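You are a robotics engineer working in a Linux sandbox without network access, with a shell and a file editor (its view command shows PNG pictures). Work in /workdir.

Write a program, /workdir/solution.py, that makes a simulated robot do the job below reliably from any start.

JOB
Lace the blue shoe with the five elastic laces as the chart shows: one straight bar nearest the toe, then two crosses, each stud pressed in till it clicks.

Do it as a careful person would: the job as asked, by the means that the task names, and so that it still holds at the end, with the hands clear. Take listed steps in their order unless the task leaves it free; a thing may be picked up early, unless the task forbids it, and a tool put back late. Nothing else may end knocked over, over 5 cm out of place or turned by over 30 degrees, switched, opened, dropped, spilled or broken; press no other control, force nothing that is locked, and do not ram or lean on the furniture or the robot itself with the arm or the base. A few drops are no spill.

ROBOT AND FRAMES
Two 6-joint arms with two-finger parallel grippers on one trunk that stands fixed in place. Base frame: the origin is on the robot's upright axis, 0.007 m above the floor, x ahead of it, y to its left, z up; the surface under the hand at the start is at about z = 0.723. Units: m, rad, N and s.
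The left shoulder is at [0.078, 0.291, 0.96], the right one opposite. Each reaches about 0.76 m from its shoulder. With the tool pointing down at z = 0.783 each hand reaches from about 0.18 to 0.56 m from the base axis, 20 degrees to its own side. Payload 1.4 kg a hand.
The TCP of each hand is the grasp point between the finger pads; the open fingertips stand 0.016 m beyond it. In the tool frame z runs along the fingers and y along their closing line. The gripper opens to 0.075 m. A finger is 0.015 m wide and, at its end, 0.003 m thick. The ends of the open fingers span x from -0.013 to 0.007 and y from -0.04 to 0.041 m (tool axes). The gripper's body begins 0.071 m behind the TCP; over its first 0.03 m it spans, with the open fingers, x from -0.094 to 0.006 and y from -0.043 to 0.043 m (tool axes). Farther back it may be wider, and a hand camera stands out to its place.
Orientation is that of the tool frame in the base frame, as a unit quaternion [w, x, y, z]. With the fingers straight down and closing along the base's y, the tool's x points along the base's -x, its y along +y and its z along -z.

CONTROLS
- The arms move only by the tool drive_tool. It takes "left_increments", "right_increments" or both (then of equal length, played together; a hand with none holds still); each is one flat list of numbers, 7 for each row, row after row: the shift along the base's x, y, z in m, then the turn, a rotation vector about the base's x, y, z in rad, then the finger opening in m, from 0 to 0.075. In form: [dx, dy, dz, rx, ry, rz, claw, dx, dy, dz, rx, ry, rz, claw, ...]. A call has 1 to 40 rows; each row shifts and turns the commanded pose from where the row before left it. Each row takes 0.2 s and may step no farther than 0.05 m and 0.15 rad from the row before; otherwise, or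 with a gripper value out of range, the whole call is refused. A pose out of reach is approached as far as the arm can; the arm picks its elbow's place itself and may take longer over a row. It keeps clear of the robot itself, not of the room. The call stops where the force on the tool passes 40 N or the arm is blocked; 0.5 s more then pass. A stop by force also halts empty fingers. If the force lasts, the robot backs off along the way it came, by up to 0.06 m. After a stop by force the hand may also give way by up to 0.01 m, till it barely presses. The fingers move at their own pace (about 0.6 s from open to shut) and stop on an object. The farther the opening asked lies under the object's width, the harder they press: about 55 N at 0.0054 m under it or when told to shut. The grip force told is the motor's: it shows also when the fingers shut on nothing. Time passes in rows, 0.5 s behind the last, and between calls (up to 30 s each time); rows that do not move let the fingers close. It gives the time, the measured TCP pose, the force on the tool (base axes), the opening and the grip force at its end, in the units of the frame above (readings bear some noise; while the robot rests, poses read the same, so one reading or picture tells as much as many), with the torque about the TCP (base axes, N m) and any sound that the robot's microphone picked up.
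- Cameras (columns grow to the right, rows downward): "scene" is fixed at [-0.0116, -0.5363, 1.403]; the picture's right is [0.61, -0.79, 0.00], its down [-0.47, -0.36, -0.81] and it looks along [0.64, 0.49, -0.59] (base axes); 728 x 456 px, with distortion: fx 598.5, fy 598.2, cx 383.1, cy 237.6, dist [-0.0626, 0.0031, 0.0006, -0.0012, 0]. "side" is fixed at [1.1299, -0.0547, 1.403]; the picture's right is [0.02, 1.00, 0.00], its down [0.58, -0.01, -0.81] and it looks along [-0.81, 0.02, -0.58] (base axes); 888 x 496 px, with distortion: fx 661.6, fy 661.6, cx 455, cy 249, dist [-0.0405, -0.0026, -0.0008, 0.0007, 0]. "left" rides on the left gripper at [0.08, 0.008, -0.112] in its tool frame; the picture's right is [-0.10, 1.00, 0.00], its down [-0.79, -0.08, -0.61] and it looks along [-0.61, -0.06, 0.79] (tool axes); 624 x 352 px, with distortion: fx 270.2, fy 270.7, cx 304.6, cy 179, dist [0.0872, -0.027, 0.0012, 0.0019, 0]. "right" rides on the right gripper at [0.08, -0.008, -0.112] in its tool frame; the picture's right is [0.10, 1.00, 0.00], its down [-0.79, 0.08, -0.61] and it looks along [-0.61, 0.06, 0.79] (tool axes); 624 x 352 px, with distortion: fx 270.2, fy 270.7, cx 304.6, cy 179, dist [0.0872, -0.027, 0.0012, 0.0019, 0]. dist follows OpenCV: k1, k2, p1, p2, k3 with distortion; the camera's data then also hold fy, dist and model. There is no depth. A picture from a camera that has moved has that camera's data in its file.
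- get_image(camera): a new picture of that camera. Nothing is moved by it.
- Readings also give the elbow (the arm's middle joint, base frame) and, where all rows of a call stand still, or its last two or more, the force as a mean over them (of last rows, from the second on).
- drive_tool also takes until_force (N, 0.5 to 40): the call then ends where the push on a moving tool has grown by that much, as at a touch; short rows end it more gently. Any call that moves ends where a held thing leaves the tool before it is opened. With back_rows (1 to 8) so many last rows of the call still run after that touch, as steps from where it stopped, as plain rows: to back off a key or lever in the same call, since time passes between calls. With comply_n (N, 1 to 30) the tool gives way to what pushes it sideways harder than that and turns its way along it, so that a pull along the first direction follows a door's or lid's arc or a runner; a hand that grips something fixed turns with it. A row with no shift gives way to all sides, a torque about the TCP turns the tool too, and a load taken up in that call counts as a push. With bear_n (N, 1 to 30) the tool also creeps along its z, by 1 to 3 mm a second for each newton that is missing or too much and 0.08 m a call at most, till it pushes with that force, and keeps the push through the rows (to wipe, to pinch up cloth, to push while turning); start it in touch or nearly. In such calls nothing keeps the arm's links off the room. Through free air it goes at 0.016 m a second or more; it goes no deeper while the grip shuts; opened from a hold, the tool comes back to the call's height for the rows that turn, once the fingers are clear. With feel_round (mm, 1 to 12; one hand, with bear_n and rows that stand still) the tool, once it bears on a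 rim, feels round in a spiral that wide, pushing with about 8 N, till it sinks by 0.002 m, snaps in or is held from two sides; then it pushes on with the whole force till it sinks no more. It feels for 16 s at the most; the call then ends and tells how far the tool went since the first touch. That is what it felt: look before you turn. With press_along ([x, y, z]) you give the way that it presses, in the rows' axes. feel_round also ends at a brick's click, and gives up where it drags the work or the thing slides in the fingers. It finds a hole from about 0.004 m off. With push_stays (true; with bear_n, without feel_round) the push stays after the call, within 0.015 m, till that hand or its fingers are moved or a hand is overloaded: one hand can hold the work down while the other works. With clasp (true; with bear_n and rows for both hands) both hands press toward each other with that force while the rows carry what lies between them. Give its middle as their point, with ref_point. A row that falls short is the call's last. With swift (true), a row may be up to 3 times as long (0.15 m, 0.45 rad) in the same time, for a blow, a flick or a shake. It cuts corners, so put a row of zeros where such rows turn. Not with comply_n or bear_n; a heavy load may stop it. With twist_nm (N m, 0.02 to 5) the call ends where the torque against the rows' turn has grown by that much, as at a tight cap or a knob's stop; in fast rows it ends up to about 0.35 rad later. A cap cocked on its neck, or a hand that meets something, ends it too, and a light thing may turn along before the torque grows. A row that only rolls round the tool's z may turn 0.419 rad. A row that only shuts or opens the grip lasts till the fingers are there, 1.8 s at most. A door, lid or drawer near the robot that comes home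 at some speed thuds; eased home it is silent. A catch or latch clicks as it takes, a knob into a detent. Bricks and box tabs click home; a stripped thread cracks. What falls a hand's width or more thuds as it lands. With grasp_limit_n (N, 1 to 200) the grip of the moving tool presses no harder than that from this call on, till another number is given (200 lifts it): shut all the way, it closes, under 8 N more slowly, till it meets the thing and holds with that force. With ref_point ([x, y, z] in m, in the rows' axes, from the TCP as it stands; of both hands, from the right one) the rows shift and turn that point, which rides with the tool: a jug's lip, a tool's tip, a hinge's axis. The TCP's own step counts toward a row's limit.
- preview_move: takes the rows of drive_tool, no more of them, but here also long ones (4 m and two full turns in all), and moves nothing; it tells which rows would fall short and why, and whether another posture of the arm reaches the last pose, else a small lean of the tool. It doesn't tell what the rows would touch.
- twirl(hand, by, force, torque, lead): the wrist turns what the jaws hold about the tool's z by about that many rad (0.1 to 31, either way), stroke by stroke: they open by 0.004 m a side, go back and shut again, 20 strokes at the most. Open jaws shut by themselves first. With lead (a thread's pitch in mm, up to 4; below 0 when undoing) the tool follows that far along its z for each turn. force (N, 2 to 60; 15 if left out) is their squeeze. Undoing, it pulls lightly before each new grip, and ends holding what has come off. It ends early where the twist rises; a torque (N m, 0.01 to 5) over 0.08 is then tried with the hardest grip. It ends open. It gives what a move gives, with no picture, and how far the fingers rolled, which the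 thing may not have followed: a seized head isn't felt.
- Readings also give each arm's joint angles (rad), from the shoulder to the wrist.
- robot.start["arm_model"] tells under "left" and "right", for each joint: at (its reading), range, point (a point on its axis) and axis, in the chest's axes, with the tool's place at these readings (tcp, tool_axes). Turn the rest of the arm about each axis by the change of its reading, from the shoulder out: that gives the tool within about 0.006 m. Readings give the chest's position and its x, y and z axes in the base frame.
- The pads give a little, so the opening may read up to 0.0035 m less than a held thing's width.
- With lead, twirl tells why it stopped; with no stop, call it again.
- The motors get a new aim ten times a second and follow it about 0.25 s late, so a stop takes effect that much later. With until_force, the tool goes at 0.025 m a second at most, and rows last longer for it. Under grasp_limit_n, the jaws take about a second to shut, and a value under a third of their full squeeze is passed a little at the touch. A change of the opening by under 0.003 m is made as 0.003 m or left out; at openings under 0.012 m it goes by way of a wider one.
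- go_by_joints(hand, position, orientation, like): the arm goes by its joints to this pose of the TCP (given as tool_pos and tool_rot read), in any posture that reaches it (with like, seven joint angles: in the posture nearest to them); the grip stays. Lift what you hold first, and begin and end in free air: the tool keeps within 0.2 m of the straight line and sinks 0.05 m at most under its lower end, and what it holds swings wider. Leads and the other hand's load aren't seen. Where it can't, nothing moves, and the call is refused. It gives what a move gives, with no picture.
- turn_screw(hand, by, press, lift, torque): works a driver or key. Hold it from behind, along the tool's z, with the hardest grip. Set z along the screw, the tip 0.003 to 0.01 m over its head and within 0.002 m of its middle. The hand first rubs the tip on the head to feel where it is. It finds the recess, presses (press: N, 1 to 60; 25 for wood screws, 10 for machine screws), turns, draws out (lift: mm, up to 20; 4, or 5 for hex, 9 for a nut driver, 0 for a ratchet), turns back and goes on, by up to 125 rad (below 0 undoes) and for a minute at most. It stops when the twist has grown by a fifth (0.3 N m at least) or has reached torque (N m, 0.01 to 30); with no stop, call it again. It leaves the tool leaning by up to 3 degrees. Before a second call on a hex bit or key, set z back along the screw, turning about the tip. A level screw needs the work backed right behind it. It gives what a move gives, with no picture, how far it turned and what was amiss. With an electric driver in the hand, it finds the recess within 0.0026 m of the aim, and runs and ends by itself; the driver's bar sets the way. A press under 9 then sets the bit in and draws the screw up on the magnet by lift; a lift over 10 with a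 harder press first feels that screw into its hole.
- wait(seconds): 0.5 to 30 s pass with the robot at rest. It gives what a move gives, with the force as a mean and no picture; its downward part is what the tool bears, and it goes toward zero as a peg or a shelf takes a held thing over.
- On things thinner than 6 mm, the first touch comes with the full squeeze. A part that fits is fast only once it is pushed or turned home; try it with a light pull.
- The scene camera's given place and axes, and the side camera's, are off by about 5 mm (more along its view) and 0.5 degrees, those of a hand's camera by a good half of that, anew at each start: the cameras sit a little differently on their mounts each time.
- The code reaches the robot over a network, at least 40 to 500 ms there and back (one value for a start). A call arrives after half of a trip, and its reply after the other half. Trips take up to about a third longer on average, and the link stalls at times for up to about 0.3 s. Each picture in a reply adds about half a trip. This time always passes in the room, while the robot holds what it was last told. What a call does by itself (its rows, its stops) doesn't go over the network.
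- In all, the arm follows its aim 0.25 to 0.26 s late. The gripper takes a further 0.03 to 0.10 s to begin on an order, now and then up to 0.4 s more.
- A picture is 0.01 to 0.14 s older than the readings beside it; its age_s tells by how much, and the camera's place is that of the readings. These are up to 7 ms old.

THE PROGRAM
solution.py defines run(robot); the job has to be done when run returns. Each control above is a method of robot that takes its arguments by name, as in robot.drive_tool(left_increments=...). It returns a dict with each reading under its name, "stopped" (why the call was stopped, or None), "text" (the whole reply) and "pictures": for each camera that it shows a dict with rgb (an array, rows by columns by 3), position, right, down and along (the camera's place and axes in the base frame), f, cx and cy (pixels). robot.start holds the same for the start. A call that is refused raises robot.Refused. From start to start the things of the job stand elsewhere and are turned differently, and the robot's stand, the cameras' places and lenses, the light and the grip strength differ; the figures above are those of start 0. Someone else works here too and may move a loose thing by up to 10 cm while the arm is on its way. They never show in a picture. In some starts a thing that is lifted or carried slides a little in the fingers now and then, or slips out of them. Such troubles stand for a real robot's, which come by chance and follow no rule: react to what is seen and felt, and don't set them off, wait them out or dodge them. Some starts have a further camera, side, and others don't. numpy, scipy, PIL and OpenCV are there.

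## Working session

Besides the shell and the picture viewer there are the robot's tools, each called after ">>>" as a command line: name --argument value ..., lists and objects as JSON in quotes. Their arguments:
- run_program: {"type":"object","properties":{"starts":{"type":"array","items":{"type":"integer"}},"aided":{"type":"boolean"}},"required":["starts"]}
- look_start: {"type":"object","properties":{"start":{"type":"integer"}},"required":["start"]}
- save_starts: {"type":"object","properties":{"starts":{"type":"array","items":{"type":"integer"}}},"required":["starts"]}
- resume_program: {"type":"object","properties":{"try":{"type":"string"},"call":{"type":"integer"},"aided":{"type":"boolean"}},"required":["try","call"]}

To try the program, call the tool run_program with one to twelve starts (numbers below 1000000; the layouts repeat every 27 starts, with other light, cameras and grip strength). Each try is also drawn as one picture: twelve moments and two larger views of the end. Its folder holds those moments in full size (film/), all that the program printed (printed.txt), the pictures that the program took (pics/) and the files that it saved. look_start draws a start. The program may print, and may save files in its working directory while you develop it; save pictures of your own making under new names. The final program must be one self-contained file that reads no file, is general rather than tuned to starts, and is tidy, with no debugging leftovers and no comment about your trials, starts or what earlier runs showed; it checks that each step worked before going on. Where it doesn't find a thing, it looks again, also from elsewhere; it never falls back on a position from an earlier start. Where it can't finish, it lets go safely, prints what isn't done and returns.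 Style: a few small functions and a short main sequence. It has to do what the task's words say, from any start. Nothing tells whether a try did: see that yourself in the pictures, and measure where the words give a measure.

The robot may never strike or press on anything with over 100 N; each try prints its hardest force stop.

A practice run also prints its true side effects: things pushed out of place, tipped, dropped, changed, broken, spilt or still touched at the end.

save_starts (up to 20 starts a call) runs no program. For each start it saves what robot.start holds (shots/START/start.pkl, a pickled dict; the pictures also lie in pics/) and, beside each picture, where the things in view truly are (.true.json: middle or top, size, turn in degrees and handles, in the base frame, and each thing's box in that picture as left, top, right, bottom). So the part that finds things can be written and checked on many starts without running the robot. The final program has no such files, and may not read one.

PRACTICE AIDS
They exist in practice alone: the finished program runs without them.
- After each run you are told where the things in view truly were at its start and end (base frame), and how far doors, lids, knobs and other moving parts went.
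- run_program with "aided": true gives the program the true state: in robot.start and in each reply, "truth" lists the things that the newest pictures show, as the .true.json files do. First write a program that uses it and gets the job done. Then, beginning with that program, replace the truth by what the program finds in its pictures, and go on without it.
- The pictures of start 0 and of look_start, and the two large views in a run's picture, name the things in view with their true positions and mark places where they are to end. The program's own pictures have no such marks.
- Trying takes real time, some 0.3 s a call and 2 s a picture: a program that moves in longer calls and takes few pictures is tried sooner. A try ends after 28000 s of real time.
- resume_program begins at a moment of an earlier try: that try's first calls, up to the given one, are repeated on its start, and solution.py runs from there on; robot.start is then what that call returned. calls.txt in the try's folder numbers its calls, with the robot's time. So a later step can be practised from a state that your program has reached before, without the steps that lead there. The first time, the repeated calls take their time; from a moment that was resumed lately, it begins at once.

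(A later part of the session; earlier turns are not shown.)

```bash
cd /workdir && cat src/e_find.py src/f_plan.py
```

```text
# ---------------------------------------------------------------- finding the shoe and the holder

# Holder frame: origin amid the studs' heads, x along the laces. Lace k has the studs k and k + 5.
HOLDER_STUDS = Pose(grid([-0.031, 0.031], 0.042 * np.arange(-2, 3), [0]),
                    axes(-UP, np.repeat([AHEAD, -AHEAD], 5, 0)))
TABLE_BELOW_HOLDER = 20 * MM
TABLE_ABOUT = 0.73


def blue(rgb):
    r, g, b = np.moveaxis(rgb, -1, 0)
    return (b > 1.15 * r) & (b > 1.05 * g)


def grey(rgb):
    r, g, b = np.moveaxis(rgb, -1, 0)
    return (rgb.max(-1) < 135) & (g < 1.1 * np.maximum(r, b)) & (np.ptp(rgb, axis=-1) < 0.4 * g)


def warm(rgb):
    r, g, b = np.moveaxis(rgb, -1, 0)
    return (r > 1.15 * g + 3) & (r > 1.5 * b + 4)


def orange(rgb):
    r, g, b = np.moveaxis(rgb, -1, 0)
    return warm(rgb) & (g > 1.3 * b)


def shoe_looks():
    """Points of the shoe on its board, each with the colour test that it should pass (+1) or fail (-1)."""
    angle = np.arange(10) * 10 * DEG
    half = np.stack(np.broadcast_arrays(UPPER_X[:, None], UPPER_RADIUS * np.sin(angle),
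                                        UPPER_RADIUS * np.cos(angle) - 0.025), -1)[1:-1, 1::3].reshape(-1, 3)
    along = np.linspace(-0.09, 0.21, 9)
    return [(np.r_[half, half * [1, -1, 1]], blue, 1), (grid(along, [-0.072, 0.072], [-0.058]), warm, 1),
            (grid(along, [-0.125, 0.125], [-0.079]), blue, -1), (grid(along, [-0.125, 0.125], [-0.079]), warm, -1)]


def holder_looks(laces):
    """The same for the holder with these laces in it."""
    across = HOLDER_STUDS.p[laces, 1]
    between = grid([-0.04, 0, 0.03], 0.042 * np.array([-2.4, -1.5, -0.5, 0.5, 1.5, 2.4]), [-0.006])
    return [(grid([-0.034, -0.028, 0.028, 0.034], np.r_[across - 0.003, across + 0.003], [0]), orange, 1),
            (between, grey, 0.7), (between, warm, -0.5), (grid([-0.08], [-0.08, 0, 0.08], [-0.02]), grey, -0.2),
            (grid([-0.03, 0.03], [-0.135, 0.135], [-0.02]), grey, -0.3)]


def find_thing(views, looks, level, leeway=0.06):
    """The pose on the table that best gives a thing its looks in the pictures, and how well the best one fits."""
    maps = [[blur(test(view.rgb), 1.2) for _, test, _ in looks] for view in views]

    def placed(x):
        return slid(Pose([0, 0, level]), x)

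    def matches(x):
        return np.maximum(0, [sum(weight * sample(image, view.project(placed(x)(points)), 0).mean(-1)
                                  for image, (points, _, weight) in zip(images, looks))
                              for view, images in zip(views, maps)])

    tries = grid(np.arange(0.25, 0.8, 0.008), np.arange(-0.6, 0.6, 0.008), [0], np.arange(-1, 1.01, 0.125))
    x, _ = anneal(lambda x: (matches(x) ** 2).sum(0) - (x[:, 2] / leeway) ** 2, tries,
                  [0.006, 0.006, leeway / 15, 0.06])
    return placed(x), matches(x).max()


def find_heads(view, holder, studs, span):
    """The holder's studs that show near their expected places: {number: pixel}."""
    thickness = cv2.distanceTransform(warm(blur(view.rgb, 0.6)).astype(np.uint8), cv2.DIST_L2, 5) - 0.8
    places, found = holder(HOLDER_STUDS.p), []
    for k in studs:
        cores = thickness * view.pixel_size(places[k]) > 3.3 * MM
        centres = cv2.connectedComponentsWithStats(cores.astype(np.uint8))[3][1:]
        found += [(k, *centre) for centre in centres if norm(centre - view.project(places[k])) < span]
    return agreeing(found, view.project(places), span)


# ---------------------------------------------------------------- planning moves

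OPENING = 20 * MM


class Job:
    """What is known of the work."""

    def __init__(self, robot):
        self.robot = robot
        self.left, self.right = Arm(robot, "left"), Arm(robot, "right")
        self.shoe = self.holder = None
        self.stock = list(range(5))  # the laces in the holder
        self.order = LACING.tolist()
        self.seated = []  # the eyelets with a stud in them
        self.astray = None  # where a lace between holder and shoe was last known to be
        self.regrips = 0  # how often the present stud has been given up for a new grip

    @property
    def to_do(self):
        return [e for e in self.order if e not in self.seated]

    @property
    def tethered(self):
        """Whether the present lace has one stud in the shoe already."""
        return PARTNERS[self.to_do[0]] in self.seated

    def other(self, arm):
        return self.left if arm is self.right else self.right

    def ground(self, points):
        """Distance of points from the table, the shoe and the holder."""
        x, y, z = np.moveaxis(self.holder.inverse()(points), -1, 0)
        holder = np.maximum.reduce([abs(x) - 0.055, abs(y) - 0.11, z + 0.006])
        return np.minimum.reduce([shoe_distance(self.shoe.inverse()(points)), holder, z + TABLE_BELOW_HOLDER])

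    def studs(self):
        """The poses of the studs in the shoe and in the holder."""
        seated = self.shoe @ SEATED_STUDS[self.seated]
        stock = self.holder @ HOLDER_STUDS[self.stock + [k + 5 for k in self.stock]]
        return Pose(np.r_[seated.p, stock.p], np.r_[seated.R, stock.R])

    def from_studs(self, points):
        """Distance of points from the heads of those studs."""
        local = self.studs().inverse()(points.reshape(-1, 3))
        apart = np.maximum(norm(local[..., :2]) - HEAD_RADIUS, abs(local[..., 2]) - HEAD_HALF)
        return apart.min(0, initial=1).reshape(points.shape[:-1])

    def clearance(self, points):
        return np.minimum(self.ground(points), self.from_studs(points))


def strain(job, arm, tools, opening, sunk=0, other=None):
    """How awkward tool poses are: near 0 when well in reach and clear of everything, over 1 when not.

    `sunk` is how far the ground is known to lie under its model here, `other` where the other hand will be.
    """
    spare = arm.solve(tools)[1]
    tools, shape = tools[spare > 0], hand_points(opening)
    points, from_tips = tools(shape), norm(shape - FINGERTIP)
    other_hand = cKDTree((other or job.other(arm).pose)(hand_points(job.other(arm).width)))
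    gaps = [(job.ground(points) + sunk - 0.06 * from_tips).min(-1),
            finger_distance(tools.inverse()(job.studs()(HEAD_POINTS).reshape(-1, 3)), opening).min(-1, initial=1),
            (other_hand.query(points, distance_upper_bound=0.1)[0] - 0.02 - 0.15 * from_tips).min(-1) / 6]
    cost = np.full(len(spare), np.inf)
    cost[spare > 0] = np.exp(-np.array(gaps) / (1.2 * MM)).sum(0)
    return cost + np.exp(-abs(spare) / 0.1) + 4 * np.exp(-abs(spare) / 0.025)


def best_of(costs, what):
    note("   best", what, np.min(costs))
    if np.min(costs) > 6:
        raise Trouble(f"there is no room {what}")
    return np.argmin(costs)


def travel(job, arm, goal, step=0.035, sunk=0):
    """Take the fingertips to the goal, straight or in as low an arc as keeps the hand clear."""
    q, spare = arm.solve(goal)
    if spare < 0:
        raise Trouble(f"the {arm.side} hand cannot reach there")
    start, shift = arm.pose(FINGERTIP), goal(FINGERTIP) - arm.pose(FINGERTIP)
    paths, costs = [], []
    for arc in (0, 0.006, 0.015, 0.03, 0.06, 0.1):
        count = int(1.5 * max((norm(shift) + arc) / step, norm(q - arm.q) / 0.16)) + 2
        t = np.sin(np.linspace(0, np.pi / 2, count + 1)[1:, None]) ** 2
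        R = arm.true_pose(arm.q + (q - arm.q) * t).R
        path = arm.solve(Pose(start + shift * t + UP * arc * np.sin(np.pi * t) ** 0.7 - R @ FINGERTIP, R))[0]
        paths.append(np.vstack([path[:-1].clip(arm.low + 0.04, arm.high - 0.04), q]))
        tools = arm.true_pose(paths[-1][:-1])
        scraping = arm.held is not None and job.clearance((tools @ arm.held)(STUD_POINTS)).min() + sunk < MM
        costs.append(strain(job, arm, tools, max(arm.width, arm.claw), sunk).max() + 8 * arc + 0.2 * scraping)
    arm.follow(paths[best_of(np.array(costs) / 3, f"for the {arm.side} hand to get there")])


def peek(job, arm, target, way, gap, roll=0):
    """A picture of a target `gap` beyond the fingertips, looking as nearly along `way` as the arm can.

    The camera keeps to the side of the arm's base, turned by `roll`.
    """
    side = turn(UP * roll) @ unit((arm.base - target) * [1, 1, 0]) - UP
    ways = sphere(1500)
    ways = np.repeat(ways[np.argsort(-ways @ way)[:250]], 5, 0)
    rolls = np.tile([-1, -0.5, 0, 0.5, 1], 250)
    R = axes(ways, side) @ turn(UP * rolls[:, None]) @ axes(SIGHT, AHEAD).T
    tools = Pose(target - gap * ways - R @ FINGERTIP, R)
    rise = np.min([(job.ground(target - far * ways) - job.ground(target[None])) / far for far in (0.02, 0.06)], 0)
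    cost = 10 * (1 - ways @ unit(way)) + 0.2 * rolls ** 2 + 10 * np.maximum(0.3 - rise, 0)
    travel(job, arm, tools[best_of(cost + strain(job, arm, tools, arm.claw, -8 * MM), "to look")])
    return arm.look()


def all_grasps():
    """Ways to hold a stud, as its pose in the tool frame; the fingertips keep off its cord and its underside."""
    spin, tilt = grid(np.arange(0, 360, 15) * DEG, np.r_[-90:95:5, 110:270:20] * DEG).T
    R = turn(-LEFT * tilt[:, None]) @ turn(UP * spin[:, None])
    over_cord = abs(np.sin(spin)) > 0.55
    depth = np.where(over_cord, 0.3 - 1.5 * np.sin(tilt) ** 2, 2 - 3.2 * abs(np.sin(tilt)))[:, None]
    return Pose(FINGERTIP + MM * (UP * (1 - 3 * np.sin(tilt[:, None]) ** 4) - depth * R[..., 2]), R)


GRASPS = all_grasps()
PLAIN_GRASP = Pose(FINGERTIP, axes(UP, LEFT))
SQUARE = np.r_[[np.zeros(3)], circle(6 * DEG, 4)]
ASKEW = np.r_[circle(20 * DEG, 8), circle(32 * DEG, 8)]


def best_seat(job, grasp, leans):
    """The handiest of these leans for a held stud with its peg in the next eyelet: its cost and the stud's pose."""
    hole = job.shoe @ EYELETS[job.to_do[0]]
    spins = np.repeat(np.arange(-60, 61, 15) * DEG, len(leans))
    leans = np.tile(leans, (9, 1))
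    tips = Pose(UP * MM * (5.7 - 7 * norm(leans))[:, None], turn(leans) @ turn(UP * spins[:, None]))
    studs = hole @ tips @ Pose(-PEG_TIP)
    costs = (strain(job, job.right, studs @ grasp.inverse(), 15 * MM, 2 * MM) + spins ** 2 + 0.8 * norm(leans)
             + np.exp(-job.from_studs(studs(HEAD_POINTS)).min(1) / MM - 1))
    return costs.min(), studs[costs.argmin()]


def plan_seat(job, grasp):
    """How to bring a held stud into the next eyelet: the cost, its pose, and whether it can be pressed home so.

    If not, it is only stood askew in the eyelet, to be gripped anew.
    """
    cost, stud = best_seat(job, grasp, SQUARE)
    cost += grasp.z[0] ** 2 + 8 * (1 - grasp.z[2]) ** 2
    bother = 0.8 + 0.4 * job.regrips
    if job.tethered and cost > bother:
        detour, askew = best_seat(job, grasp, ASKEW)
        if min(bother, 2.5) + detour < cost:
            return min(bother, 2.5) + detour, askew, False
    return cost, stud, True


def meeting_places(job, taker):
    """Poses in which a stud may dangle for this hand to take it, the handiest first."""
    pegs = grid([0.1, 0.7, 1.6], [taker.sign], [-0.1])
    return Pose([0.45, 0.2 * taker.sign, job.holder.p[2] + 0.155], axes(pegs, UP))


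def plan_meeting(job, giver, held, grasp):
    """How to hold a lace out for the other hand's grasp: the cost, the dangling stud's pose and the giver's."""
    taker = job.other(giver)
    dangling = meeting_places(job, taker)
    bends = np.vstack([circle(bend, 24) for bend in (0.1, 0.6, 1.1, 1.5)])
    lifts = UP * (LACE_LENGTH - 0.004 * norm(bends)[:, None] ** 2) - 0.01 * np.cross(UP, bends)
    tools = Pose(dangling.p[:, None] + lifts, turn(bends) @ axes(dangling.z * [1, 1, 0], -UP)[:, None]) @ held.inverse()
    costs = np.array([strain(job, giver, tools[k], 0.03, other=taking) + 0.5 * (1 + tools.z[k] @ taking.z)
                      + strain(job, taker, taking + np.outer([0, -0.05], taking.z), OPENING, other=Pose()).sum()
                      + 0.5 * abs(bends @ dangling.z[k]) + 0.8 * (k > 0)
                      for k, taking in enumerate(dangling @ grasp.inverse())])
    k, bend = np.unravel_index(costs.argmin(), costs.shape)
    return costs.min(), dangling[k], tools[k, bend]


def onward_cost(job, arm, grasp):
    """How awkward it is to go on with a stud in this grasp: to seat it, or else to pass it on or put it down."""
    if arm is job.left:
        return plan_meeting(job, arm, grasp, PLAIN_GRASP)[0] / 2
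    cost = plan_seat(job, grasp)[0]
    if job.tethered or cost < 2.5:
        return min(cost, 4)
    return min(cost, 2.5 + plan_meeting(job, arm, grasp, PLAIN_GRASP)[0] / 2)


def choose_grasp(job, arm, costs):
    """The grasp that is best for both taking a stud, at these costs, and going on with it."""
    totals = np.full(len(costs), np.inf)
    for k in np.argsort(costs):
        if costs[k] < min(totals.min(), 6):
            totals[k] = costs[k] + onward_cost(job, arm, GRASPS[k])
    return GRASPS[best_of(0.8 * totals, "to take hold of the stud")]


def way_back(job, arm, tool, sunk=0):
    """The clearest direction between the finger pads in which to come to a tool pose or leave it."""
    angles = np.arange(-60, 61, 15) * DEG
    ways = turn(tool.y * angles[:, None]) @ -tool.z
    costs = sum(strain(job, arm, tool + far * ways, max(arm.claw, arm.width), sunk) for far in (0.005, 0.015, 0.035))
    return ways[np.argmin(costs + 0.02 * angles ** 2)]
```

```bash
cd /workdir && cat src/g_survey.py
```

```text
# ---------------------------------------------------------------- measuring the work

ARM_ERRORS = [0.002, 0.012, 0.009, 0.045, 0.025, 0.04] + [0.5 * MM] * 3 + [0.004] * 3 + [0.003, 0.005]


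def calibrate_arm(arm, thing, marks, sightings):
    """Fit the arm's errors and a level thing's pose to sightings of its marks: (view, {mark: pixel})."""
    def misses(x):
        arm.set_errors(x[4:])
        cameras = arm.true_pose(np.array([view.q for view, _ in sightings])) @ arm.mount
        points = slid(thing, x[:4])(marks)
        return np.vstack([view.at(cameras[k]).project(points[list(found)]) - list(found.values())
                          for k, (view, found) in enumerate(sightings)])

    x = fit(lambda x: misses(x) / 2.5, [0.05, 0.05, 0.03, 0.3] + ARM_ERRORS)
    note("calibrated", arm.side, x * 1e3, len(misses(x)), np.median(norm(misses(x))))
    return slid(thing, x[:4]), np.median(norm(misses(x)))


def park(job, arm):
    out = turn(UP * 0.15 * arm.sign) @ AHEAD
    travel(job, arm, Pose(arm.base + 0.29 * out - 0.02 * UP, axes(0.45 * out - UP, -out)))
    arm.anchor()


def find_work(job):
    """Find the shoe and the holder roughly, and set both hand cameras right."""
    views = [View(picture) for picture in job.robot.start["pictures"].values()]
    job.shoe, _ = find_thing(views, shoe_looks(), TABLE_ABOUT + TABLE_BELOW_SHOE)
    job.holder, _ = find_thing(views, holder_looks(job.stock), TABLE_ABOUT + TABLE_BELOW_HOLDER)
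    for arm in (job.left, job.right):
        park(job, arm)
    for arm in (job.left, job.right):
        for aside in (0.05, 0, 0.1, -0.05):
            bare = np.array([0.38, -arm.sign * aside, TABLE_ABOUT])
            if calibrate_camera(arm, peek(job, arm, bare, 0.6 * unit(bare - arm.base) - UP, 0.09)):
                break
        else:
            raise Trouble(f"the {arm.side} camera does not show its fingers clearly")
        park(job, arm)


def survey_shoe(job):
    """Look at the eyelets from all sides, which gives both the shoe's pose and the right arm's errors."""
    arm, sightings, miss = job.right, [], np.inf
    ways = [(0.7, 0, 0), (0.5, -0.5, 0), (1.2, -0.6, 0.5), (2.2, 0, 0), (1.2, 0.6, -0.5), (0.7, 0.6, 0.2),
            (0.4, 0.6, 1.2), (0.1, 0, 0.6), (1.8, 0.8, 0.6), (1.8, -0.8, -0.6), (0.3, 0.5, -1), (0.4, -0.6, -1.2)]
    for ahead, aside, roll in ways * 2:
        view = peek(job, arm, job.shoe(INSTEP), job.shoe.R @ [ahead, aside, -1], 0.05 if sightings else 0.085, roll)
        found = find_eyelets(view, job.shoe, range(10), 22 if sightings else 60)
        note("survey", sorted(found))
        if len(found) >= 4 and (sightings or {0, 4} <= {e % 5 for e in found}):
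            sightings.append((view, found))
            job.shoe, miss = calibrate_arm(arm, job.shoe, EYELETS.p, sightings)
        if len(sightings) >= len(ways) and miss < 1:
            return
    raise Trouble("the eyelets cannot be made out")


def holder_view(job, arm, steep=1, aside=0, roll=0, gap=0.11):
    """A picture of the holder, aimed at its far edge so that the fingers hide none of it."""
    out = unit((job.holder.p - arm.base) * [1, 1, 0])
    return peek(job, arm, job.holder.p + 0.05 * out, out + aside * np.cross(UP, out) - steep * UP, gap, roll)


def survey_holder(job):
    """Look at the laces from several sides, which gives both the holder's pose and the left arm's errors."""
    arm, sightings = job.left, []
    for steep, aside, roll in [(0.8, 0, 0), (0.8, -0.5, 0.5), (0.45, 0, 0), (0.8, 0.5, -0.5), (1.3, 0, 0)]:
        view = holder_view(job, arm, steep, aside, roll, 0.11 if sightings else 0.15)
        if not sightings:
            job.holder, _ = find_thing([view], holder_looks(job.stock), job.holder.p[2])
        found = find_heads(view, job.holder, list(range(10)), 22)
        note("survey", sorted(found))
        if len(found) >= 5:
            sightings.append((view, found))
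            job.holder, miss = calibrate_arm(arm, job.holder, HOLDER_STUDS.p, sightings)


def find_again(job, view, thing, looks):
    """Where a thing that has been moved stands now, from this view and that of the scene camera."""
    scene = View(job.robot.get_image(camera="scene")["pictures"]["scene"])
    return find_thing([view, scene], looks, thing.p[2], 0.1 * MM)[0]


def check_holder(job):
    """See where the holder stands now; gives the laces in it that show."""
    for steep in (0.6, 0.9, 0.45, 0.7):
        view = holder_view(job, job.left if job.holder.p[1] > -0.17 else job.right, steep)
        found = find_heads(view, job.holder, job.stock + [k + 5 for k in job.stock], 22)
        holder = realign(view, job.holder, HOLDER_STUDS.p, found, [0.02, 0.02, 0.2 * MM, 0.2])
        note("holder", holder.p * 1e3, sorted(found), job.stock)
        if len(found) > 1.3 * len(job.stock):
            job.holder = holder
            return [k for k in job.stock if k in found]
        job.holder = find_again(job, view, job.holder, holder_looks(job.stock))
    raise Trouble("the laces in the holder cannot be made out")


def shoe_marks(job, view, span):
    """The empty eyelets, and the heads of the studs in the others, that a picture shows: two of {number: pixel}."""
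    rings, heads = find_eyelets(view, job.shoe, range(10), span), {}
    for e in set(job.seated) - set(rings):
        with suppress(Trouble):
            heads[10 + e] = view.project(refind(view, job.shoe @ SEATED_STUDS[e], 0.4).p)
    return rings, heads


def check_shoe(job):
    """See where the shoe stands now, and make sure that no eyelet that has clicked is empty."""
    job.right.claw = 0.075
    for ahead, span in [(0.6, 14), (0.9, 25), (0.5, 25), (0.7, 25)]:
        view = peek(job, job.right, job.shoe(INSTEP), job.shoe.R @ [ahead, 0, -1], 0.045)
        rings, heads = shoe_marks(job, view, span)
        if len(rings) + len(heads) >= 5:
            break
        if span > 14:
            job.shoe = find_again(job, view, job.shoe, shoe_looks())
    else:
        raise Trouble("the shoe cannot be made out")
    shoe = realign(view, job.shoe, np.r_[EYELETS.p, SEATED_STUDS.p], rings | heads, [0.01, 0.01, 0.1 * MM, 0.03])
    note("shoe", sorted(rings), sorted(heads), job.shoe.R.T @ (shoe(INSTEP) - job.shoe(INSTEP)) * 1e3, rotvec(shoe.R @ job.shoe.R.T)[2] / DEG, norm(view.project(shoe(np.r_[EYELETS.p, SEATED_STUDS.p][list(rings | heads)])) - list((rings | heads).values())))
    job.shoe = shoe
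    if set(rings) & set(job.seated):
        job.seated, job.astray = [e for e in job.seated if e not in rings], job.shoe(INSTEP)
        raise Trouble("a stud has come out again")


def resting_places(job, near, reach):
    """Places within reach of a point where a loose stud's head may lie."""
    places = near + grid(*[np.linspace(-reach, reach, 90)] * 3)
    places = places[norm(places - near) < reach]
    places = places[abs(job.ground(places) - 0.009) < 0.011]
    return places[job.clearance(places) > np.minimum(job.ground(places) - MM, 3 * MM)]


def find_loose(job, arm, target, places):
    """The pose of a stud that lies at one of these places, from views of all its sides."""
    arm.claw, views = 0.075, []
    for ahead, aside in [(0.4, 0), (0.6, 1.3), (2, 0), (0.6, -1.3)]:
        views.append(peek(job, arm, target, job.shoe.R @ [ahead, aside, -1], 0.035))
        place, clear = spot(views, places, job.studs()(HEAD_POINTS))
        target = place if clear > 0.25 else target
    stud, score = find_stud(views, place)
    local = job.shoe.inverse() @ stud
    note("loose", local.p * 1e3, local.z, local.x, score)
    [note_draw(view, stud) for view in views]
    note_stud(stud)
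    if clear < 0.2 or score < 0.3:
        raise Trouble("the loose stud cannot be made out")
    return stud


def find_dropped(job):
    """Look in ever wider circles for a lace that has slipped from a hand: the nearer arm and a stud's place."""
    for aside in [0, *circle(0.1, 5), *circle(0.2, 9)]:
        level = job.holder.p[2] + 0.03
        near = np.clip(job.astray + aside, [0.28, -0.55, level], [job.holder.p[0] - 0.03, 0.55, level])
        arm = job.left if near[1] > -0.08 else job.right
        park(job, job.other(arm))
        arm.claw = 0.015
        view = peek(job, arm, near, unit(near - arm.base) - 0.5 * UP, 0.12)
        place, clear = spot([view], resting_places(job, near, 0.14), job.studs()(HEAD_POINTS))
        if clear > 0.45:
            return arm, place
    raise Trouble("the dropped lace is nowhere to be seen")
```

```bash
cd /workdir && cat src/h_skills.py src/i_main.py; cat dev/hooks.py
```

```text
# ---------------------------------------------------------------- taking studs

def check_held(arm, view=None):
    """Make sure that the stud is between the fingers, and measure how it sits there."""
    if not arm.holding:
        raise Trouble(f"the {arm.side} hand holds no stud")
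    view = (view or arm.look()).at(arm.mount)
    across = np.cross(LEFT, SIGHT)
    slides = np.arange(-6, 6, 0.2) * MM
    tries = Pose(arm.held.p * [1, 0, 1] + slides[:, None] * across, axes(arm.held.z * [1, 0, 1], arm.held.x))
    scores = stud_score(tries, [Patch(view, arm.held.p, 0.022)],
                        lambda points: (abs(points[..., 1]) < 4.2 * MM) * (np.arange(54) < 48))
    seen = tries[np.argmax(scores - (slides / 0.015) ** 2)]
    note_draw(view, seen)
    note("held", seen.p * 1e3, seen.z, scores.max(), "moved", (seen.p - arm.held.p) @ across * 1e3)
    note_held(arm, seen)
    arm.held = seen


def close_on(job, arm, stud, grasp, sunk=0):
    """Bring the fingers round a stud, correct the aim by looking on the way, and grip it."""
    arm.claw = OPENING
    back = way_back(job, arm, stud @ grasp.inverse(), sunk)
    note("grasp", grasp.p * 1e3, grasp.z, grasp.x)
    travel(job, arm, stud @ grasp.inverse() + 0.035 * back, sunk=sunk)
    for far in (0.011, 0, 0, 0):
        arm.settle(stud @ grasp.inverse() + far * back, 0.9 * MM + far / 4, 2)
        stud = refind(arm.look(), stud)
        if norm((arm.pose.inverse() @ stud).p - grasp.p) < 1.3 * MM:
            break
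    arm.held = arm.pose.inverse() @ stud
    arm.grip()
    check_held(arm)


def lift(job, arm):
    """Draw a lace straight up till it hangs free, and bring it nearer."""
    arm.move(arm.pose + 0.015 * UP, 0.006)
    arm.move(arm.pose + 0.06 * UP, 0.012)
    travel(job, arm, arm.pose + (0.05 * UP + 0.4 * (0.38 - arm.pose.p[0]) * AHEAD))


def let_go(job, arm):
    arm.release(max(arm.claw, 15 * MM))
    arm.move(arm.pose + 0.025 * way_back(job, arm, arm.pose), 0.006)


def put_down(job, arm):
    """Lay the held lace on the bare table, drawing it out straight on the way down."""
    job.astray = np.array([0.38, 0, job.holder.p[2] - 0.006])
    out = unit(job.astray - arm.base)
    R = axes(out - 0.6 * UP, -out)
    tool = Pose(job.astray - R @ FINGERTIP, R)
    travel(job, arm, tool + (0.07 * UP + 0.04 * AHEAD))
    arm.move(tool, 0.008)
    let_go(job, arm)


def take_from_holder(job):
    """Lift the handiest lace out of the holder by one of its studs, with the left hand if it reaches."""
    laces = check_holder(job)
    studs = job.holder @ HOLDER_STUDS[laces]
    tools = studs[:, None] @ GRASPS.inverse()
    costs = np.array([[strain(job, arm, tools[k], OPENING, MM) + extra + norm(studs.p[k] - arm.base)
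                       for k in range(len(laces))] for arm, extra in ((job.left, 0), (job.right, 2))])
    costs += 3 * norm(tools.z - unit(0.7 * job.holder.x - UP)) ** 2
    side, k, _ = np.unravel_index(best_of(costs, "at the holder"), costs.shape)
    arm = (job.left, job.right)[side]
    park(job, job.other(arm))
    close_on(job, arm, studs[k], choose_grasp(job, arm, costs[side, k] - costs.min()), MM)
    job.stock.remove(laces[k])
    job.astray = studs.p[k]
    lift(job, arm)


def find_dangling(job, arm, dangling, tool):
    """The pose of the dangling stud, from two views on either side of the hand's way to it."""
    arm.claw, views = 0.05, []
    for side in (-1, 1):
        steps = side * np.linspace(0, 0.05, 6)[:, None] * unit(np.cross(UP, tool.R @ SIGHT))
        tools = tool + (steps - 0.05 * tool.z)
        travel(job, arm, tools[best_of(strain(job, arm, tools, arm.claw) - 25 * norm(steps), "to look")])
        views.append(arm.look())
    near, clear = spot(views, dangling.p + grid(*[np.arange(-0.036, 0.036, 0.0015)] * 3))
    if clear < 0.25:
        raise Trouble("the dangling stud cannot be made out")
    studs = [fit_stud([view], Pose(near, dangling.R), 2 * MM, [0.07, 0.04, 0.03])[0] for view in views]
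    places = np.array([stud.p for stud in studs])
    note_draw(views[0], studs[0])
    note_draw(views[1], studs[1])
    note("dangling", (places - dangling.p).ravel() * 1e3, studs[0].z, studs[1].z)
    return Pose(meeting(places, unit(places - [view.pose.p for view in views])), axes(studs[0].z + studs[1].z, UP))


def hand_over(job, giver):
    """Hold a lace out by one stud, and let the other hand take the stud that dangles."""
    taker = job.other(giver)
    tools = meeting_places(job, taker)[0] @ GRASPS.inverse()
    grasp = choose_grasp(job, taker, strain(job, taker, tools, OPENING, other=Pose()) + 1 - GRASPS.z[:, 2])
    cost, dangling, giving = plan_meeting(job, giver, giver.held, grasp)
    note("meeting", cost, dangling.z)
    if cost > 7:
        return put_down(job, giver)
    tool = dangling @ grasp.inverse()
    travel(job, giver, giving)
    check_held(giver)
    stud = find_dangling(job, taker, dangling, tool)
    note("dangling", (stud.p - dangling.p) * 1e3)
    note_truth(stud.p, 0.08)
    tools = stud @ GRASPS.inverse()
    costs = strain(job, taker, tools, OPENING) + 0.2 * norm(rotvec(tools.R @ tool.R.T)) ** 2
    close_on(job, taker, stud, choose_grasp(job, taker, costs))
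    giver.release(0.03)
    park(job, giver)


def take_loose(job, arm, stud):
    sunk = max(-job.ground(stud(STUD_POINTS)).min(), -2 * MM)
    costs = strain(job, arm, stud @ GRASPS.inverse(), OPENING, sunk)
    close_on(job, arm, stud, choose_grasp(job, arm, costs), sunk)


def take_from_shoe(job):
    """Pick up the free stud of the lace whose other stud is in the shoe."""
    arm, anchor = job.right, EYELETS.p[PARTNERS[job.to_do[0]]]
    likely = job.shoe(anchor * [1, -1.6, 1] - [0.005, 0, 0.003])
    stud = find_loose(job, arm, likely, resting_places(job, job.shoe(anchor), 0.072))
    take_loose(job, arm, stud)
    ways = 0.01 * sphere(200)
    arm.move(arm.pose + ways[np.argmax(job.clearance(stud.p + ways) + 0.5 * ways @ (UP - 0.5 * stud.z))], 0.005)


def take_dropped(job):
    arm, place = find_dropped(job)
    take_loose(job, arm, find_loose(job, arm, place, resting_places(job, place, 0.03)))
    lift(job, arm)


# ---------------------------------------------------------------- pressing studs in

def pressing(arm, tools, forces):
    """Joint commands that make the held stud's tip push with these forces in these tool poses."""
    q = arm.solve(tools)[0]
    loads = np.c_[forces, np.cross(tools.R @ arm.held(PEG_TIP), forces)]
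    return q + loads @ arm.jacobian(q[0] + arm.offset) / STIFFNESS


def press_in(job, stud):
    """Press the held stud home from this pose, harder and rocking it if need be, till it clicks.

    The push is aimed at the sole, so that it cannot tip the shoe.
    """
    arm, local = job.right, job.shoe.inverse() @ stud
    on_sole = local.p - local.z * (local.p[2] + SOLE_BELOW_SHOE) / local.z[2]
    way = unit(job.shoe(on_sole.clip([-1, -0.024, -1], [1, 0.024, 1])) - stud.p)
    lag, arm.clicked = arm.lag.copy(), False
    arm.move(stud @ arm.held.inverse())
    arm.lag = lag
    stages = np.array([(0, 3), (0, 14), (0, 24), (0, 31), (0, 37), (0.15, 36), (-0.15, 36), (0.3, 36), (-0.3, 36)])
    for before, stage in zip(stages, stages[1:]):
        leans, forces = np.linspace(before, stage, 8).T[..., None]
        tools = Pose(stud(PEG_TIP), turn(leans * arm.pose.y) @ stud.R) @ Pose(-PEG_TIP) @ arm.held.inverse()
        arm.drive(pressing(arm, tools, forces * way))
        gone = (stud.inverse() @ arm.pose @ arm.held)(PEG_TIP) - PEG_TIP
        note("pressed", stage, gone * 1e3)
        if arm.clicked or norm(gone - 4 * MM * UP) > 9 * MM:
            break
    arm.drive(np.linspace(arm.command, arm.q, 6)[1:])


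def lay_across(job, stud):
    """Lower a lace beyond the far row of eyelets; drawn across from there, its free stud tips up onto its peg."""
    arm, (x, y, _) = job.right, EYELETS.p[job.to_do[0]]
    across, heelward = -np.sign(y) * job.shoe.y, min(0.022, 0.074 - x)
    place = stud.p - 0.014 * stud.z + 0.052 * across + 0.03 * UP + heelward * (job.shoe.x + 0.5 * UP)
    leans = np.linspace(0.2, 1, 5)
    studs = Pose(place, axes(leans[:, None] * job.shoe.x - UP, across + (0.3 + 22 * heelward) * job.shoe.x))
    tools = studs @ arm.held.inverse()
    costs = strain(job, arm, tools, arm.width) + strain(job, arm, tools + 0.05 * UP, arm.width) + leans / 2
    tool = tools[costs.argmin()] if costs.min() < 6 else Pose(place, stud.R) @ arm.held.inverse()
    note("lay", costs)
    travel(job, arm, tool + 0.05 * UP)
    arm.move(tool, 0.012)


def aim(job, stud):
    """Hold the stud just short of this pose and look: gives the pose anew, and whether to press it home there."""
    arm = job.right
    travel(job, arm, stud @ arm.held.inverse() + -0.014 * stud.z, 0.008, 2 * MM)
    view = arm.look()
    check_held(arm, view)
    found = find_eyelets(view, job.shoe, job.to_do, 10)
    shoe = realign(view, job.shoe, EYELETS.p, found, [2 * MM, 2 * MM, 2 * MM, 0.005])
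    cost, stud, home = plan_seat(job, arm.held)
    note("aim", job.to_do[0], sorted(found), (shoe.p - job.shoe.p) * 1e3, "cost", cost, "home", home, "turn", rotvec((job.shoe @ EYELETS[job.to_do[0]]).R.T @ stud.R) / DEG)
    stud = shoe @ job.shoe.inverse() @ stud
    arm.settle(stud @ arm.held.inverse() + -0.008 * stud.z, 1.5 * MM)
    return stud, home


def insert(job):
    """Bring the held stud into the next eyelet; tells whether it has clicked."""
    arm, (cost, stud, _) = job.right, plan_seat(job, job.right.held)
    if cost > 5:
        return False
    if not job.tethered:
        lay_across(job, stud)
    for _ in range(2):
        stud, home = aim(job, stud)
        if not home:
            arm.settle(stud @ arm.held.inverse(), 1.2 * MM, 2)
            return False
        with suppress(Trouble):
            press_in(job, stud + -0.004 * stud.z)
        note_truth(arm.pose(arm.held.p), 0.012)
        if arm.clicked:
            return True
        arm.move(arm.pose + -0.012 * stud.z, 0.006)
    return False


def seat(job):
    """Press the stud in the right hand into the next eyelet; if it will not go in, give it up for a new grip."""
    if insert(job):
        job.seated, job.astray, job.regrips = job.seated + job.to_do[:1], None, 0
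        let_go(job, job.right)
        return check_shoe(job)
    note("REGRIP")
    job.regrips += 1
    if job.tethered:
        let_go(job, job.right)
    else:
        lift(job, job.right)
        hand_over(job, job.right)


# ---------------------------------------------------------------- the job

def advance(job):
    """Take the next step that brings a stud into the next eyelet."""
    if job.right.holding:
        seat(job)
    elif job.left.holding:
        hand_over(job, job.left)
    elif job.tethered:
        take_from_shoe(job)
    elif job.astray is not None:
        take_dropped(job)
    else:
        take_from_holder(job)


def recover(job):
    """After a trouble, note where a lace has been lost and take the empty hands out of the way."""
    for arm in (job.left, job.right):
        arm.read(job.robot.wait(seconds=0.5))
        if not arm.holding:
            if arm.held is not None and job.astray is not None:
                job.astray = arm.pose(FINGERTIP)
            with suppress(Trouble):
                let_go(job, arm)
            with suppress(Trouble):
                park(job, arm)


def lace(job):
    """Fill the eyelets one by one; each lace begins on the side that is farther from the right arm."""
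    if job.shoe.inverse()(job.right.base)[1] < 0 and not job.seated:
        job.order = ((LACING + 5) % 10).tolist()
    for _ in range(90):
        note_state(job)
        try:
            advance(job)
        except Trouble as trouble:
            print(f"Trying again: {trouble}.")
            note_trouble(job)
            recover(job)
        if not job.to_do:
            return
    raise Trouble("too many steps went wrong")


def run(robot):
    job = Job(robot)
    note_resume(job)
    if job.shoe is None:
        find_work(job)
        survey_holder(job)
        park(job, job.left)
        survey_shoe(job)
    lace(job)
    park(job, job.right)




# ================================================================ development hooks
import pickle, sys, time, contextlib, traceback
np.set_printoptions(precision=2, suppress=True, linewidth=220)
LOG = []; MOV = []; STATE = {}; OUT = [sys.stdout]; CALLS = [0]; TRUTH = [None]
def note(*a):
    print(*[round(float(x), 3) if isinstance(x, (float, np.floating)) else x for x in a], file=OUT[0], flush=True)
def note_move(arm):
    r = arm.reply
    extra = [l for l in r['text'].split('\n') if not l.startswith(('left_', 'right_', 'chest', 'time')) and 'joints allow' not in l]
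    if r.get('truth'): TRUTH[0] = r['truth']
    note(f"  [{CALLS[0]}] {arm.side[0]} t={r['time']} lag", ((arm.command - arm.q) * 1e3).round().astype(int), 'F', r[arm.side + '_force'], 'w', arm.width, r[arm.side + '_gripper_force'], r['stopped'] or '', extra or '')
    MOV.append(dict(call=CALLS[0], side=arm.side, q=arm.q, command=arm.command, t=r['time'], lag=arm.lag.copy(), f=r[arm.side + '_force'], tq=r[arm.side + '_ft_torque']))
def note_view(arm, view):
    LOG[-1].update(tag=sys._getframe(2).f_code.co_name + '<' + sys._getframe(3).f_code.co_name, q=arm.q, tool=(arm.pose.p, arm.pose.R), mount=(arm.mount.p, arm.mount.R), width=arm.width)
    view.index = len(LOG) - 1
def note_draw(view, stud):
    if hasattr(view, 'index') and LOG: LOG[view.index].setdefault('draw', []).append((view.pose.p, view.pose.R, stud.p, stud.R))
def note_state(job):
    STATE[CALLS[0]] = dump_state(job); note('==== STATE', CALLS[0], 'seated', job.seated)
    if job.regrips > globals().get('MAX_REGRIPS', 5): raise RuntimeError('enough regrips')
def enc(v):
    if isinstance(v, Pose): return ('Pose', v.p, v.R)
    if isinstance(v, Arm): return ('Arm', {k: enc(x) for k, x in vars(v).items() if k in ('offset', 'stand', 'hand', 'lag', 'mount', 'claw', 'command', 'held', 'q', 'glimpses')})
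    return copy.deepcopy(v)
def dump_state(job): return {k: enc(v) for k, v in vars(job).items() if k != 'robot'}
def load_state(job, st):
    for k, v in st.items():
        if isinstance(v, tuple) and len(v) and isinstance(v[0], str) and v[0] == 'Arm': load_state(getattr(job, k), v[1])
        else: setattr(job, k, Pose(v[1], v[2]) if isinstance(v, tuple) and len(v) and isinstance(v[0], str) and v[0] == 'Pose' else v)
def note_truth(near, radius=0.03):
    for t in TRUTH[0] or []:
        if 'stud' in t['name'] and norm(np.subtract(t['centre'], near)) < radius: note('   TRUE', t['centre'], 'yaw', t['yaw'], 'tilt', t['tilt'])
class Spy:
    def __init__(s, robot): s._r = robot; s.start = robot.start; s.Refused = robot.Refused; TRUTH[0] = robot.start.get('truth')
    def __getattr__(s, name):
        def call(**kw):
            try: r = getattr(s._r, name)(**kw)
            except s.Refused as e: note('REFUSED', name, e, str(kw)[:900]); raise
            CALLS[0] += 1
            if r.get('truth'): TRUTH[0] = r['truth']
            if name == 'get_image':
                p = dict(r['pictures'][kw['camera']]); p['rgb'] = cv2.imencode('.png', p['rgb'], [cv2.IMWRITE_PNG_COMPRESSION, 1])[1]
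                LOG.append(dict(call=CALLS[0], cam=kw['camera'], pic=p, truth=r.get('truth'), tag=''))
            return r
        return call
_run = run
def run(robot):
    OUT[0] = open('out.txt', 'w')
    try: _run(Spy(robot))
    except Exception: note(traceback.format_exc()); print(traceback.format_exc()[-150:])
    finally: pickle.dump(dict(log=LOG, mov=MOV, state=STATE), open('log.pkl', 'wb'))
def note_resume(job):
    if 'SAVED' in globals():
        load_state(job, SAVED)
        if 'right_tool_pos' in job.robot.start: job.left.read(job.robot.start); job.right.read(job.robot.start)
def true_stud(near):
    S = [t for t in TRUTH[0] or [] if 'stud' in t['name'] and norm(np.subtract(t['centre'], near)) < 0.02]
    return min(S, key=lambda t: norm(np.subtract(t['centre'], near))) if S else None
def note_stud(stud, frame=None):
    t = true_stud(stud.p)
    if t: note('   ERR true-believed', (t['centre'] - stud(3 * MM * UP)) @ (frame or stud).R * 1e3, 'tilt', t['tilt'], 'vs', round(np.arccos(-stud.z[2]) / DEG))
def note_held(arm, held): note_stud(arm.pose @ held, arm.pose)
TROUBLES = [0]
def note_trouble(job):
    TROUBLES[0] += 1
    note('!!!! TROUBLE', sys.exc_info()[1], '<'.join(f.name for f in traceback.extract_tb(sys.exc_info()[2])[::-1]))
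    if TROUBLES[0] > globals().get('MAX_TROUBLES', 5): raise RuntimeError('enough')
```

```bash
cd /workdir && ls dev && cat dev/off.py dev/ed.py dev/show.py dev/two.py dev/b.sh dev/mk.sh dev/sum.py dev/st.py; python dev/sum.py 034; nproc
```

```text
X0.npy
X1.npz
X2.npz
b.sh
ba0.py
ba1.py
ba2.py
cost.npz
e1.py
e2.py
e3.py
e4.py
ed.py
fing.py
hooks.py
k1.py
k2.py
k3.py
kin.npz
kin.pkl
lib0.py
lib1.py
lib2.py
lint.py
mk.sh
mont.py
o.sh
off.py
show.py
st.py
sum.py
surf.py
two.py
views.pkl
x0.py
x1.py
x2.py
x3.py
x4.py
x5.py
x6.py
import sys,json,glob,re
sys.path.insert(0,'/workdir/dev')
def run(r): pass
for _f in sorted(glob.glob('/workdir/src/*.py')): exec(compile(open(_f).read(),_f,'exec'))
exec(open('/workdir/dev/hooks.py').read())
from mont import mont
def start(s): return pickle.load(open(f'/workdir/shots/{s}/start.pkl','rb'))
class Fake:
    def __init__(s,n): s.start=start(n)
def rundir(n,s=None): return glob.glob(f'/workdir/runs/{int(n):03d}_*'+(f'start{s}' if s is not None else ''))[0]
def load(n,s=None): return pickle.load(open(rundir(n,s)+'/log.pkl','rb'))
ARMS={k:Arm(Fake(0),k) for k in('left','right')}
def viewof(e):
    p=dict(e['pic']); p['rgb']=cv2.imdecode(p['rgb'],1); v=View(p)
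    if 'q' in e: v.q=e['q']; v.tool=Pose(*e['tool']) if 'tool' in e else Pose(*e.get('lean',()))@ARMS[e['cam']].forward(e['q']+e['offset'])@Pose(e.get('shift',np.zeros(3))); v.pose=v.tool@Pose(*e['mount']); v.width=e['width']
    return v
def drawstud(view,studs,reach=0.022,k=6,edges=False,at=None):
    at=studs[0].p if at is None else at
    half=int(reach/view.pixel_size(at)); c=view.project(at).round()-half; k=300/(2*half+1) if k is None or k==6 else k
    im=cv2.resize(cv2.getRectSubPix(view.rgb,(2*half+1,)*2,tuple(c+half)),None,fx=k,fy=k,interpolation=cv2.INTER_CUBIC).clip(0,255).astype(np.uint8)[:,:,::-1].copy()
    if edges:
        P=Patch(view,at,(half-0.5)*view.pixel_size(at)); m=cv2.resize(P.to_edge,im.shape[:2])<P.size*0.22; im[m]=(255,255,255)
    for s,col in zip(studs,[(0,255,0),(255,0,255),(255,255,0)]):
        pts,w=stud_outline(s,view.pose.p)
        for p,ww in zip((view.project(pts)-c+0.5)*k-0.5,w):
            if ww>0.1: cv2.circle(im,tuple((p*8).astype(int)),10,col,-1,cv2.LINE_AA,3)
    return im
def jobof(D,call,s):
    job=Job(Fake(s%27 if s>26 else s)); load_state(job,D['state'][call]); return job
def gname(g): 
    th=np.arctan2(-g.z[0],g.z[2]); R=turn(LEFT*th)@g.R; return 'phi %d th %d'%(round(np.arctan2(R[1,0],R[0,0])/DEG),round(th/DEG))
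import re
def sub(f,a,b):
    f='/workdir/src/'+f; s=open(f).read(); assert s.count(a)==1,(f,a,s.count(a)); open(f,'w').write(s.replace(a,b))
def func(f,name,new):
    f='/workdir/src/'+f; s=open(f).read()
    if not s.endswith('\n\n\n'): s=s.rstrip('\n')+'\n\n\n'
    m=re.search(r'^def %s\(.*?\n\n\n'%name,s,re.S|re.M); assert m,name
    open(f,'w').write(s[:m.start()]+(new.strip('\n')+'\n\n\n' if new.strip() else '')+s[m.end():])
def meth(f,name,new):
    f='/workdir/src/'+f; s=open(f).read()
    m=re.search(r'^    def %s\(.*?\n\n(?=    def |    @|\n)'%name,s,re.S|re.M); assert m,name
    open(f,'w').write(s[:m.start()]+(new.strip('\n')+'\n\n' if new.strip() else '')+s[m.end():])
# usage: show.py run[:start] idxpattern mode(full|crop|edge|zoom) cols
exec(open('/workdir/dev/off.py').read())
a=sys.argv[1].split(':'); D=load(a[0],a[1] if len(a)>1 else None); mode=sys.argv[3]; cols=int(sys.argv[4])
def want(n,e):
    p=sys.argv[2]
    if re.fullmatch(r'[\d,-]+',p):
        for part in p.split(','):
            lo,_,hi=part.partition('-')
            if int(lo)<=e['call']<=int(hi or lo): return True
        return False
    return re.search(p,e['tag']+':'+e['cam'])
ims=[]
for n,e in enumerate(D['log']):
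    if not want(n,e): continue
    v=viewof(e); out=[]
    if mode in('full','zoom','half'):
        k=2 if mode=='zoom' else 1
        im=cv2.resize(v.rgb,None,fx=k,fy=k,interpolation=cv2.INTER_CUBIC).clip(0,255).astype(np.uint8)[:,:,::-1].copy()
        for p,R,sp,sR in e.get('draw',[]):
            pts,w=stud_outline(Pose(sp,sR),p)
            for px in v.at(Pose(p,R)).project(pts.reshape(-1,3))[w.ravel()>0.1]: cv2.circle(im,tuple(((px+0.5)*k).astype(int)),0,(0,255,0),-1)
        if mode=='zoom': im=im[100:500,400:840].copy()
        if mode=='half': im=cv2.resize(im,None,fx=0.6,fy=0.6,interpolation=cv2.INTER_AREA)
        out=[im]
    else:
        for p,R,sp,sR in e.get('draw',[]):
            if sp.ndim==1: out.append(drawstud(v.at(Pose(p,R)),[Pose(sp,sR)],edges=mode=='edge'))
    for im in out: cv2.putText(im,f"{e['call']}:{e['tag'][:26]}",(3,14),0,0.45,(0,255,255),1); ims.append(im)
mont(ims,cols,sys.argv[5] if len(sys.argv)>5 else 'v/a.jpg'); print(len(ims))
# usage: two.py cols run:start:calls ... -> zoomed crops around the fingertips, small
exec(open('/workdir/dev/off.py').read())
ims=[]
for spec in sys.argv[2:]:
    r,s,cs=spec.split(':'); D=load(r,s)
    for e in D['log']:
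        if not any(int(p.partition('-')[0])<=e['call']<=int(p.partition('-')[2] or p) for p in cs.split(',')): continue
        v=viewof(e); k=2; im=cv2.resize(v.rgb,None,fx=k,fy=k,interpolation=cv2.INTER_CUBIC).clip(0,255).astype(np.uint8)[:,:,::-1].copy()
        for p,R,sp,sR in e.get('draw',[]):
            pts,w=stud_outline(Pose(sp,sR),p)
            for px in v.at(Pose(p,R)).project(pts.reshape(-1,3))[w.ravel()>0.1]: cv2.circle(im,tuple(((px+0.5)*k).astype(int)),0,(0,255,0),-1)
        im=im[170:440,460:780].copy(); cv2.putText(im,f"{s}/{e['call']}:{e['tag'][:20]}",(3,14),0,0.45,(0,255,255),1); ims.append(im)
mont(ims,int(sys.argv[1]),'v/a.jpg'); print(len(ims))
#!/bin/bash
# brief: b.sh run:start [regex] [width]
r=$(printf %03d ${1%%:*}); s=''; [[ $1 == *:* ]] && s=start${1##*:}
grep -E "${2:-^====|^!!!!|^loose|best to pick|REGRIP|^holder|stopped|thud|Error}" /workdir/runs/${r}_*$s/out.txt | cut -c1-${3:-150}
#!/bin/bash
cd /workdir; cat src/*.py "$@" dev/hooks.py > solution.py; python -c "import ast;ast.parse(open('solution.py').read())"
# usage: sum.py run -> one line per start
import sys,glob,re
for d in sorted(glob.glob(f'/workdir/runs/{int(sys.argv[1]):03d}_*'),key=lambda d:int(d.split('start')[-1])):
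    out=[]; st=None
    for l in open(d+'/out.txt'):
        if l.startswith('pressed'): st=re.findall(r'-?[\d.]+',l)[:2]; out[-1:]=[out[-1].split('@')[0]+'@'+st[1].rstrip('.')+('r' if float(st[0]) else '')]
        if l.startswith('aim'): out.append(l.split()[1]+('' if 'home True' in l else 's')+('(%.1f)'%c if (c:=float(l.split('cost')[1].split()[0]))>1.5 else ''))
        if l.startswith('!!!!'): out.append('!['+l[13:].strip()[:60]+']')
        for k in('thud','left the tool','REFUSED','Error'):
            if k in l: out.append('<'+k+'>')
        if l.startswith('  [') and re.search(r'\] w \S+ \S+ [a-z]',l): out.append('<stop:'+re.search(r'\] w \S+ \S+ (.{0,20})',l)[1]+'>')
    print(d.split('_')[-1],' '.join(out))
# usage: st.py run[:start] call  -> prints python defining SAVED
import sys,pickle,glob,base64
a=sys.argv[1].split(':'); d=glob.glob(f'/workdir/runs/{int(a[0]):03d}_*'+(f'start{a[1]}' if len(a)>1 else ''))[0]
st=pickle.load(open(d+'/log.pkl','rb'))['state'][int(sys.argv[2])]
print("import base64,pickle\nSAVED=pickle.loads(base64.b64decode(%r))"%base64.b64encode(pickle.dumps(st)))
start2 ![the right hand holds no stud check_held<close_on<hand_over<a] 5@36r <stop:stopped in row 10 (r> 5@24 0@24 ![the right hand holds no stud check_held<close_on<hand_over<a] 7@24 1s(1.5) 1@24 6@24 2@24 ![the right hand holds no stud check_held<close_on<hand_over<a] 9@31 3s(1.6) 3@31 ![the stud is not where it was refind<close_on<hand_over<advan] 8@36r 4s 4@24
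start31 ![the right hand holds no stud check_held<close_on<hand_over<a] ![the right hand holds no stud check_held<close_on<hand_over<a] 0@14 5s 5@24 2@24 6s(1.6) 6@24 ![the right hand holds no stud check_held<close_on<hand_over<a] 1@24 7@31 4@24 8s 8@24 3@24 9s 9@37
start33 0@24 5@31 5@24 2@24 6@24 1@24 ![the right hand holds no stud check_held<close_on<take_loose<] ![the right hand holds no stud check_held<close_on<take_loose<] ![the right hand holds no stud check_held<close_on<take_loose<] ![the right hand holds no stud check_held<close_on<take_loose<] ![the right hand holds no stud check_held<close_on<take_loose<] ![the right hand holds no stud check_held<close_on<take_loose<] <Error> <Error>
start34 5@24 0@36r 0@36r 0@24 7@24 1s(1.7) 1@24 6@24 2@24 9@14 3@31 8@24 ![the right hand holds no stud check_held<close_on<take_loose<] <stop:stopped in row 1 (ri> ![the right hand holds no stud check_held<close_on<take_loose<] ![the loose stud cannot be made out find_loose<take_from_shoe<] ![the loose stud cannot be made out find_loose<take_from_shoe<] ![the loose stud cannot be made out find_loose<take_from_shoe<] ![the loose stud cannot be made out find_loose<take_from_shoe<] <Error> <Error>
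start35 0@24 5@24 ![the stud is not where it was refind<close_on<hand_over<advan] 2@14 6@24 1@24 7@24 4@31 8@31 ![the laces in the holder cannot be made out check_holder<take] ![the laces in the holder cannot be made out check_holder<take] ![the laces in the holder cannot be made out check_holder<take] ![the laces in the holder cannot be made out check_holder<take] ![the laces in the holder cannot be made out check_holder<take] <Error> <Error>
start36 5@24 0@24 7@24 1@24 6@24 2@31 9@24 3s 3@31 8@24 ![the right hand holds no stud check_held<close_on<take_loose<] 4s(2.4) 4@31
start37 0@24 5@31 <REFUSED> 2@24 6@31 1@36r ![the right hand holds no stud check_held<close_on<take_loose<] ![the right hand holds no stud check_held<close_on<take_loose<] ![the loose stud cannot be made out find_loose<take_from_shoe<] ![the loose stud cannot be made out find_loose<take_from_shoe<] ![the loose stud cannot be made out find_loose<take_from_shoe<] ![the loose stud cannot be made out find_loose<take_from_shoe<] <Error> <Error>
start40 5@24 0@24 7@24 1@24 6@24 2s 2@14 9@37 9@24 ![the right hand cannot reach there move<lift<seat<advance<lac] 9@14 9@24 ![the right hand cannot reach there move<lift<seat<advance<lac] 9@14 9@31 ![the right hand cannot reach there move<lift<seat<advance<lac] 9@31 9@37 ![the right hand cannot reach there move<lift<seat<advance<lac] 9@14 9@31 ![the right hand cannot reach there move<lift<seat<advance<lac] 9@31 9@31 ![the right hand cannot reach there move<lift<seat<advance<lac] <Error> <Error>
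2
```

```bash
cd /workdir && ls runs | tail -20; ls runs/034_start35; tail -40 runs/034_start35/out.txt | cut -c1-200
```

```text
028_start3
028_start5
028_start6
028_start7
029_start3
030_start3
031_start3
032_start3
033_start29
033_start30
033_start31
033_start33
034_start2
034_start31
034_start33
034_start34
034_start35
034_start36
034_start37
034_start40
calls.txt
film
film.png
log.pkl
out.txt
pics
printed.txt
solution.py
holder [561.88 133.54 739.46] [0] [0]
   best to look 0.01
   best for the left hand to get there 0.001
  [500] l t=1031.4 lag [ 12 -36  22 -24  17  17] F [7.4, -1.9, -2.7] w 0.03 0.1  
holder [566.52 131.48 739.45] [0] [0]
   best to look 0.017
   best for the left hand to get there 0.001
  [503] l t=1036.5 lag [-10  24 -19  10 -14 -18] F [-9.2, 1.2, 0.4] w 0.03 0.0  
holder [560.16 133.58 739.45] [0] [0]
!!!! TROUBLE the laces in the holder cannot be made out check_holder<take_from_holder<advance<lace
Traceback (most recent call last):
  File "solution.py", line 1429, in lace
    advance(job)
    ~~~~~~~^^^^^
  File "solution.py", line 1406, in advance
    take_from_holder(job)
    ~~~~~~~~~~~~~~~~^^^^^
  File "solution.py", line 1217, in take_from_holder
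    laces = check_holder(job)
  File "solution.py", line 1085, in check_holder
    raise Trouble("the laces in the holder cannot be made out")
<run_path>.Trouble: the laces in the holder cannot be made out

During handling of the above exception, another exception occurred:

Traceback (most recent call last):
  File "solution.py", line 1501, in run
    try: _run(Spy(robot))
         ~~~~^^^^^^^^^^^^
  File "solution.py", line 1447, in run
    lace(job)
    ~~~~^^^^^
  File "solution.py", line 1432, in lace
    note_trouble(job)
    ~~~~~~~~~~~~^^^^^
  File "solution.py", line 1519, in note_trouble
    if TROUBLES[0] > globals().get('MAX_TROUBLES', 5): raise RuntimeError('enough')
                                                       ^^^^^^^^^^^^^^^^^^^^^^^^^^^^
RuntimeError: enough
```

```bash
cd /workdir && python dev/show.py 34:35 495-504 full 2
```

```text
7
```

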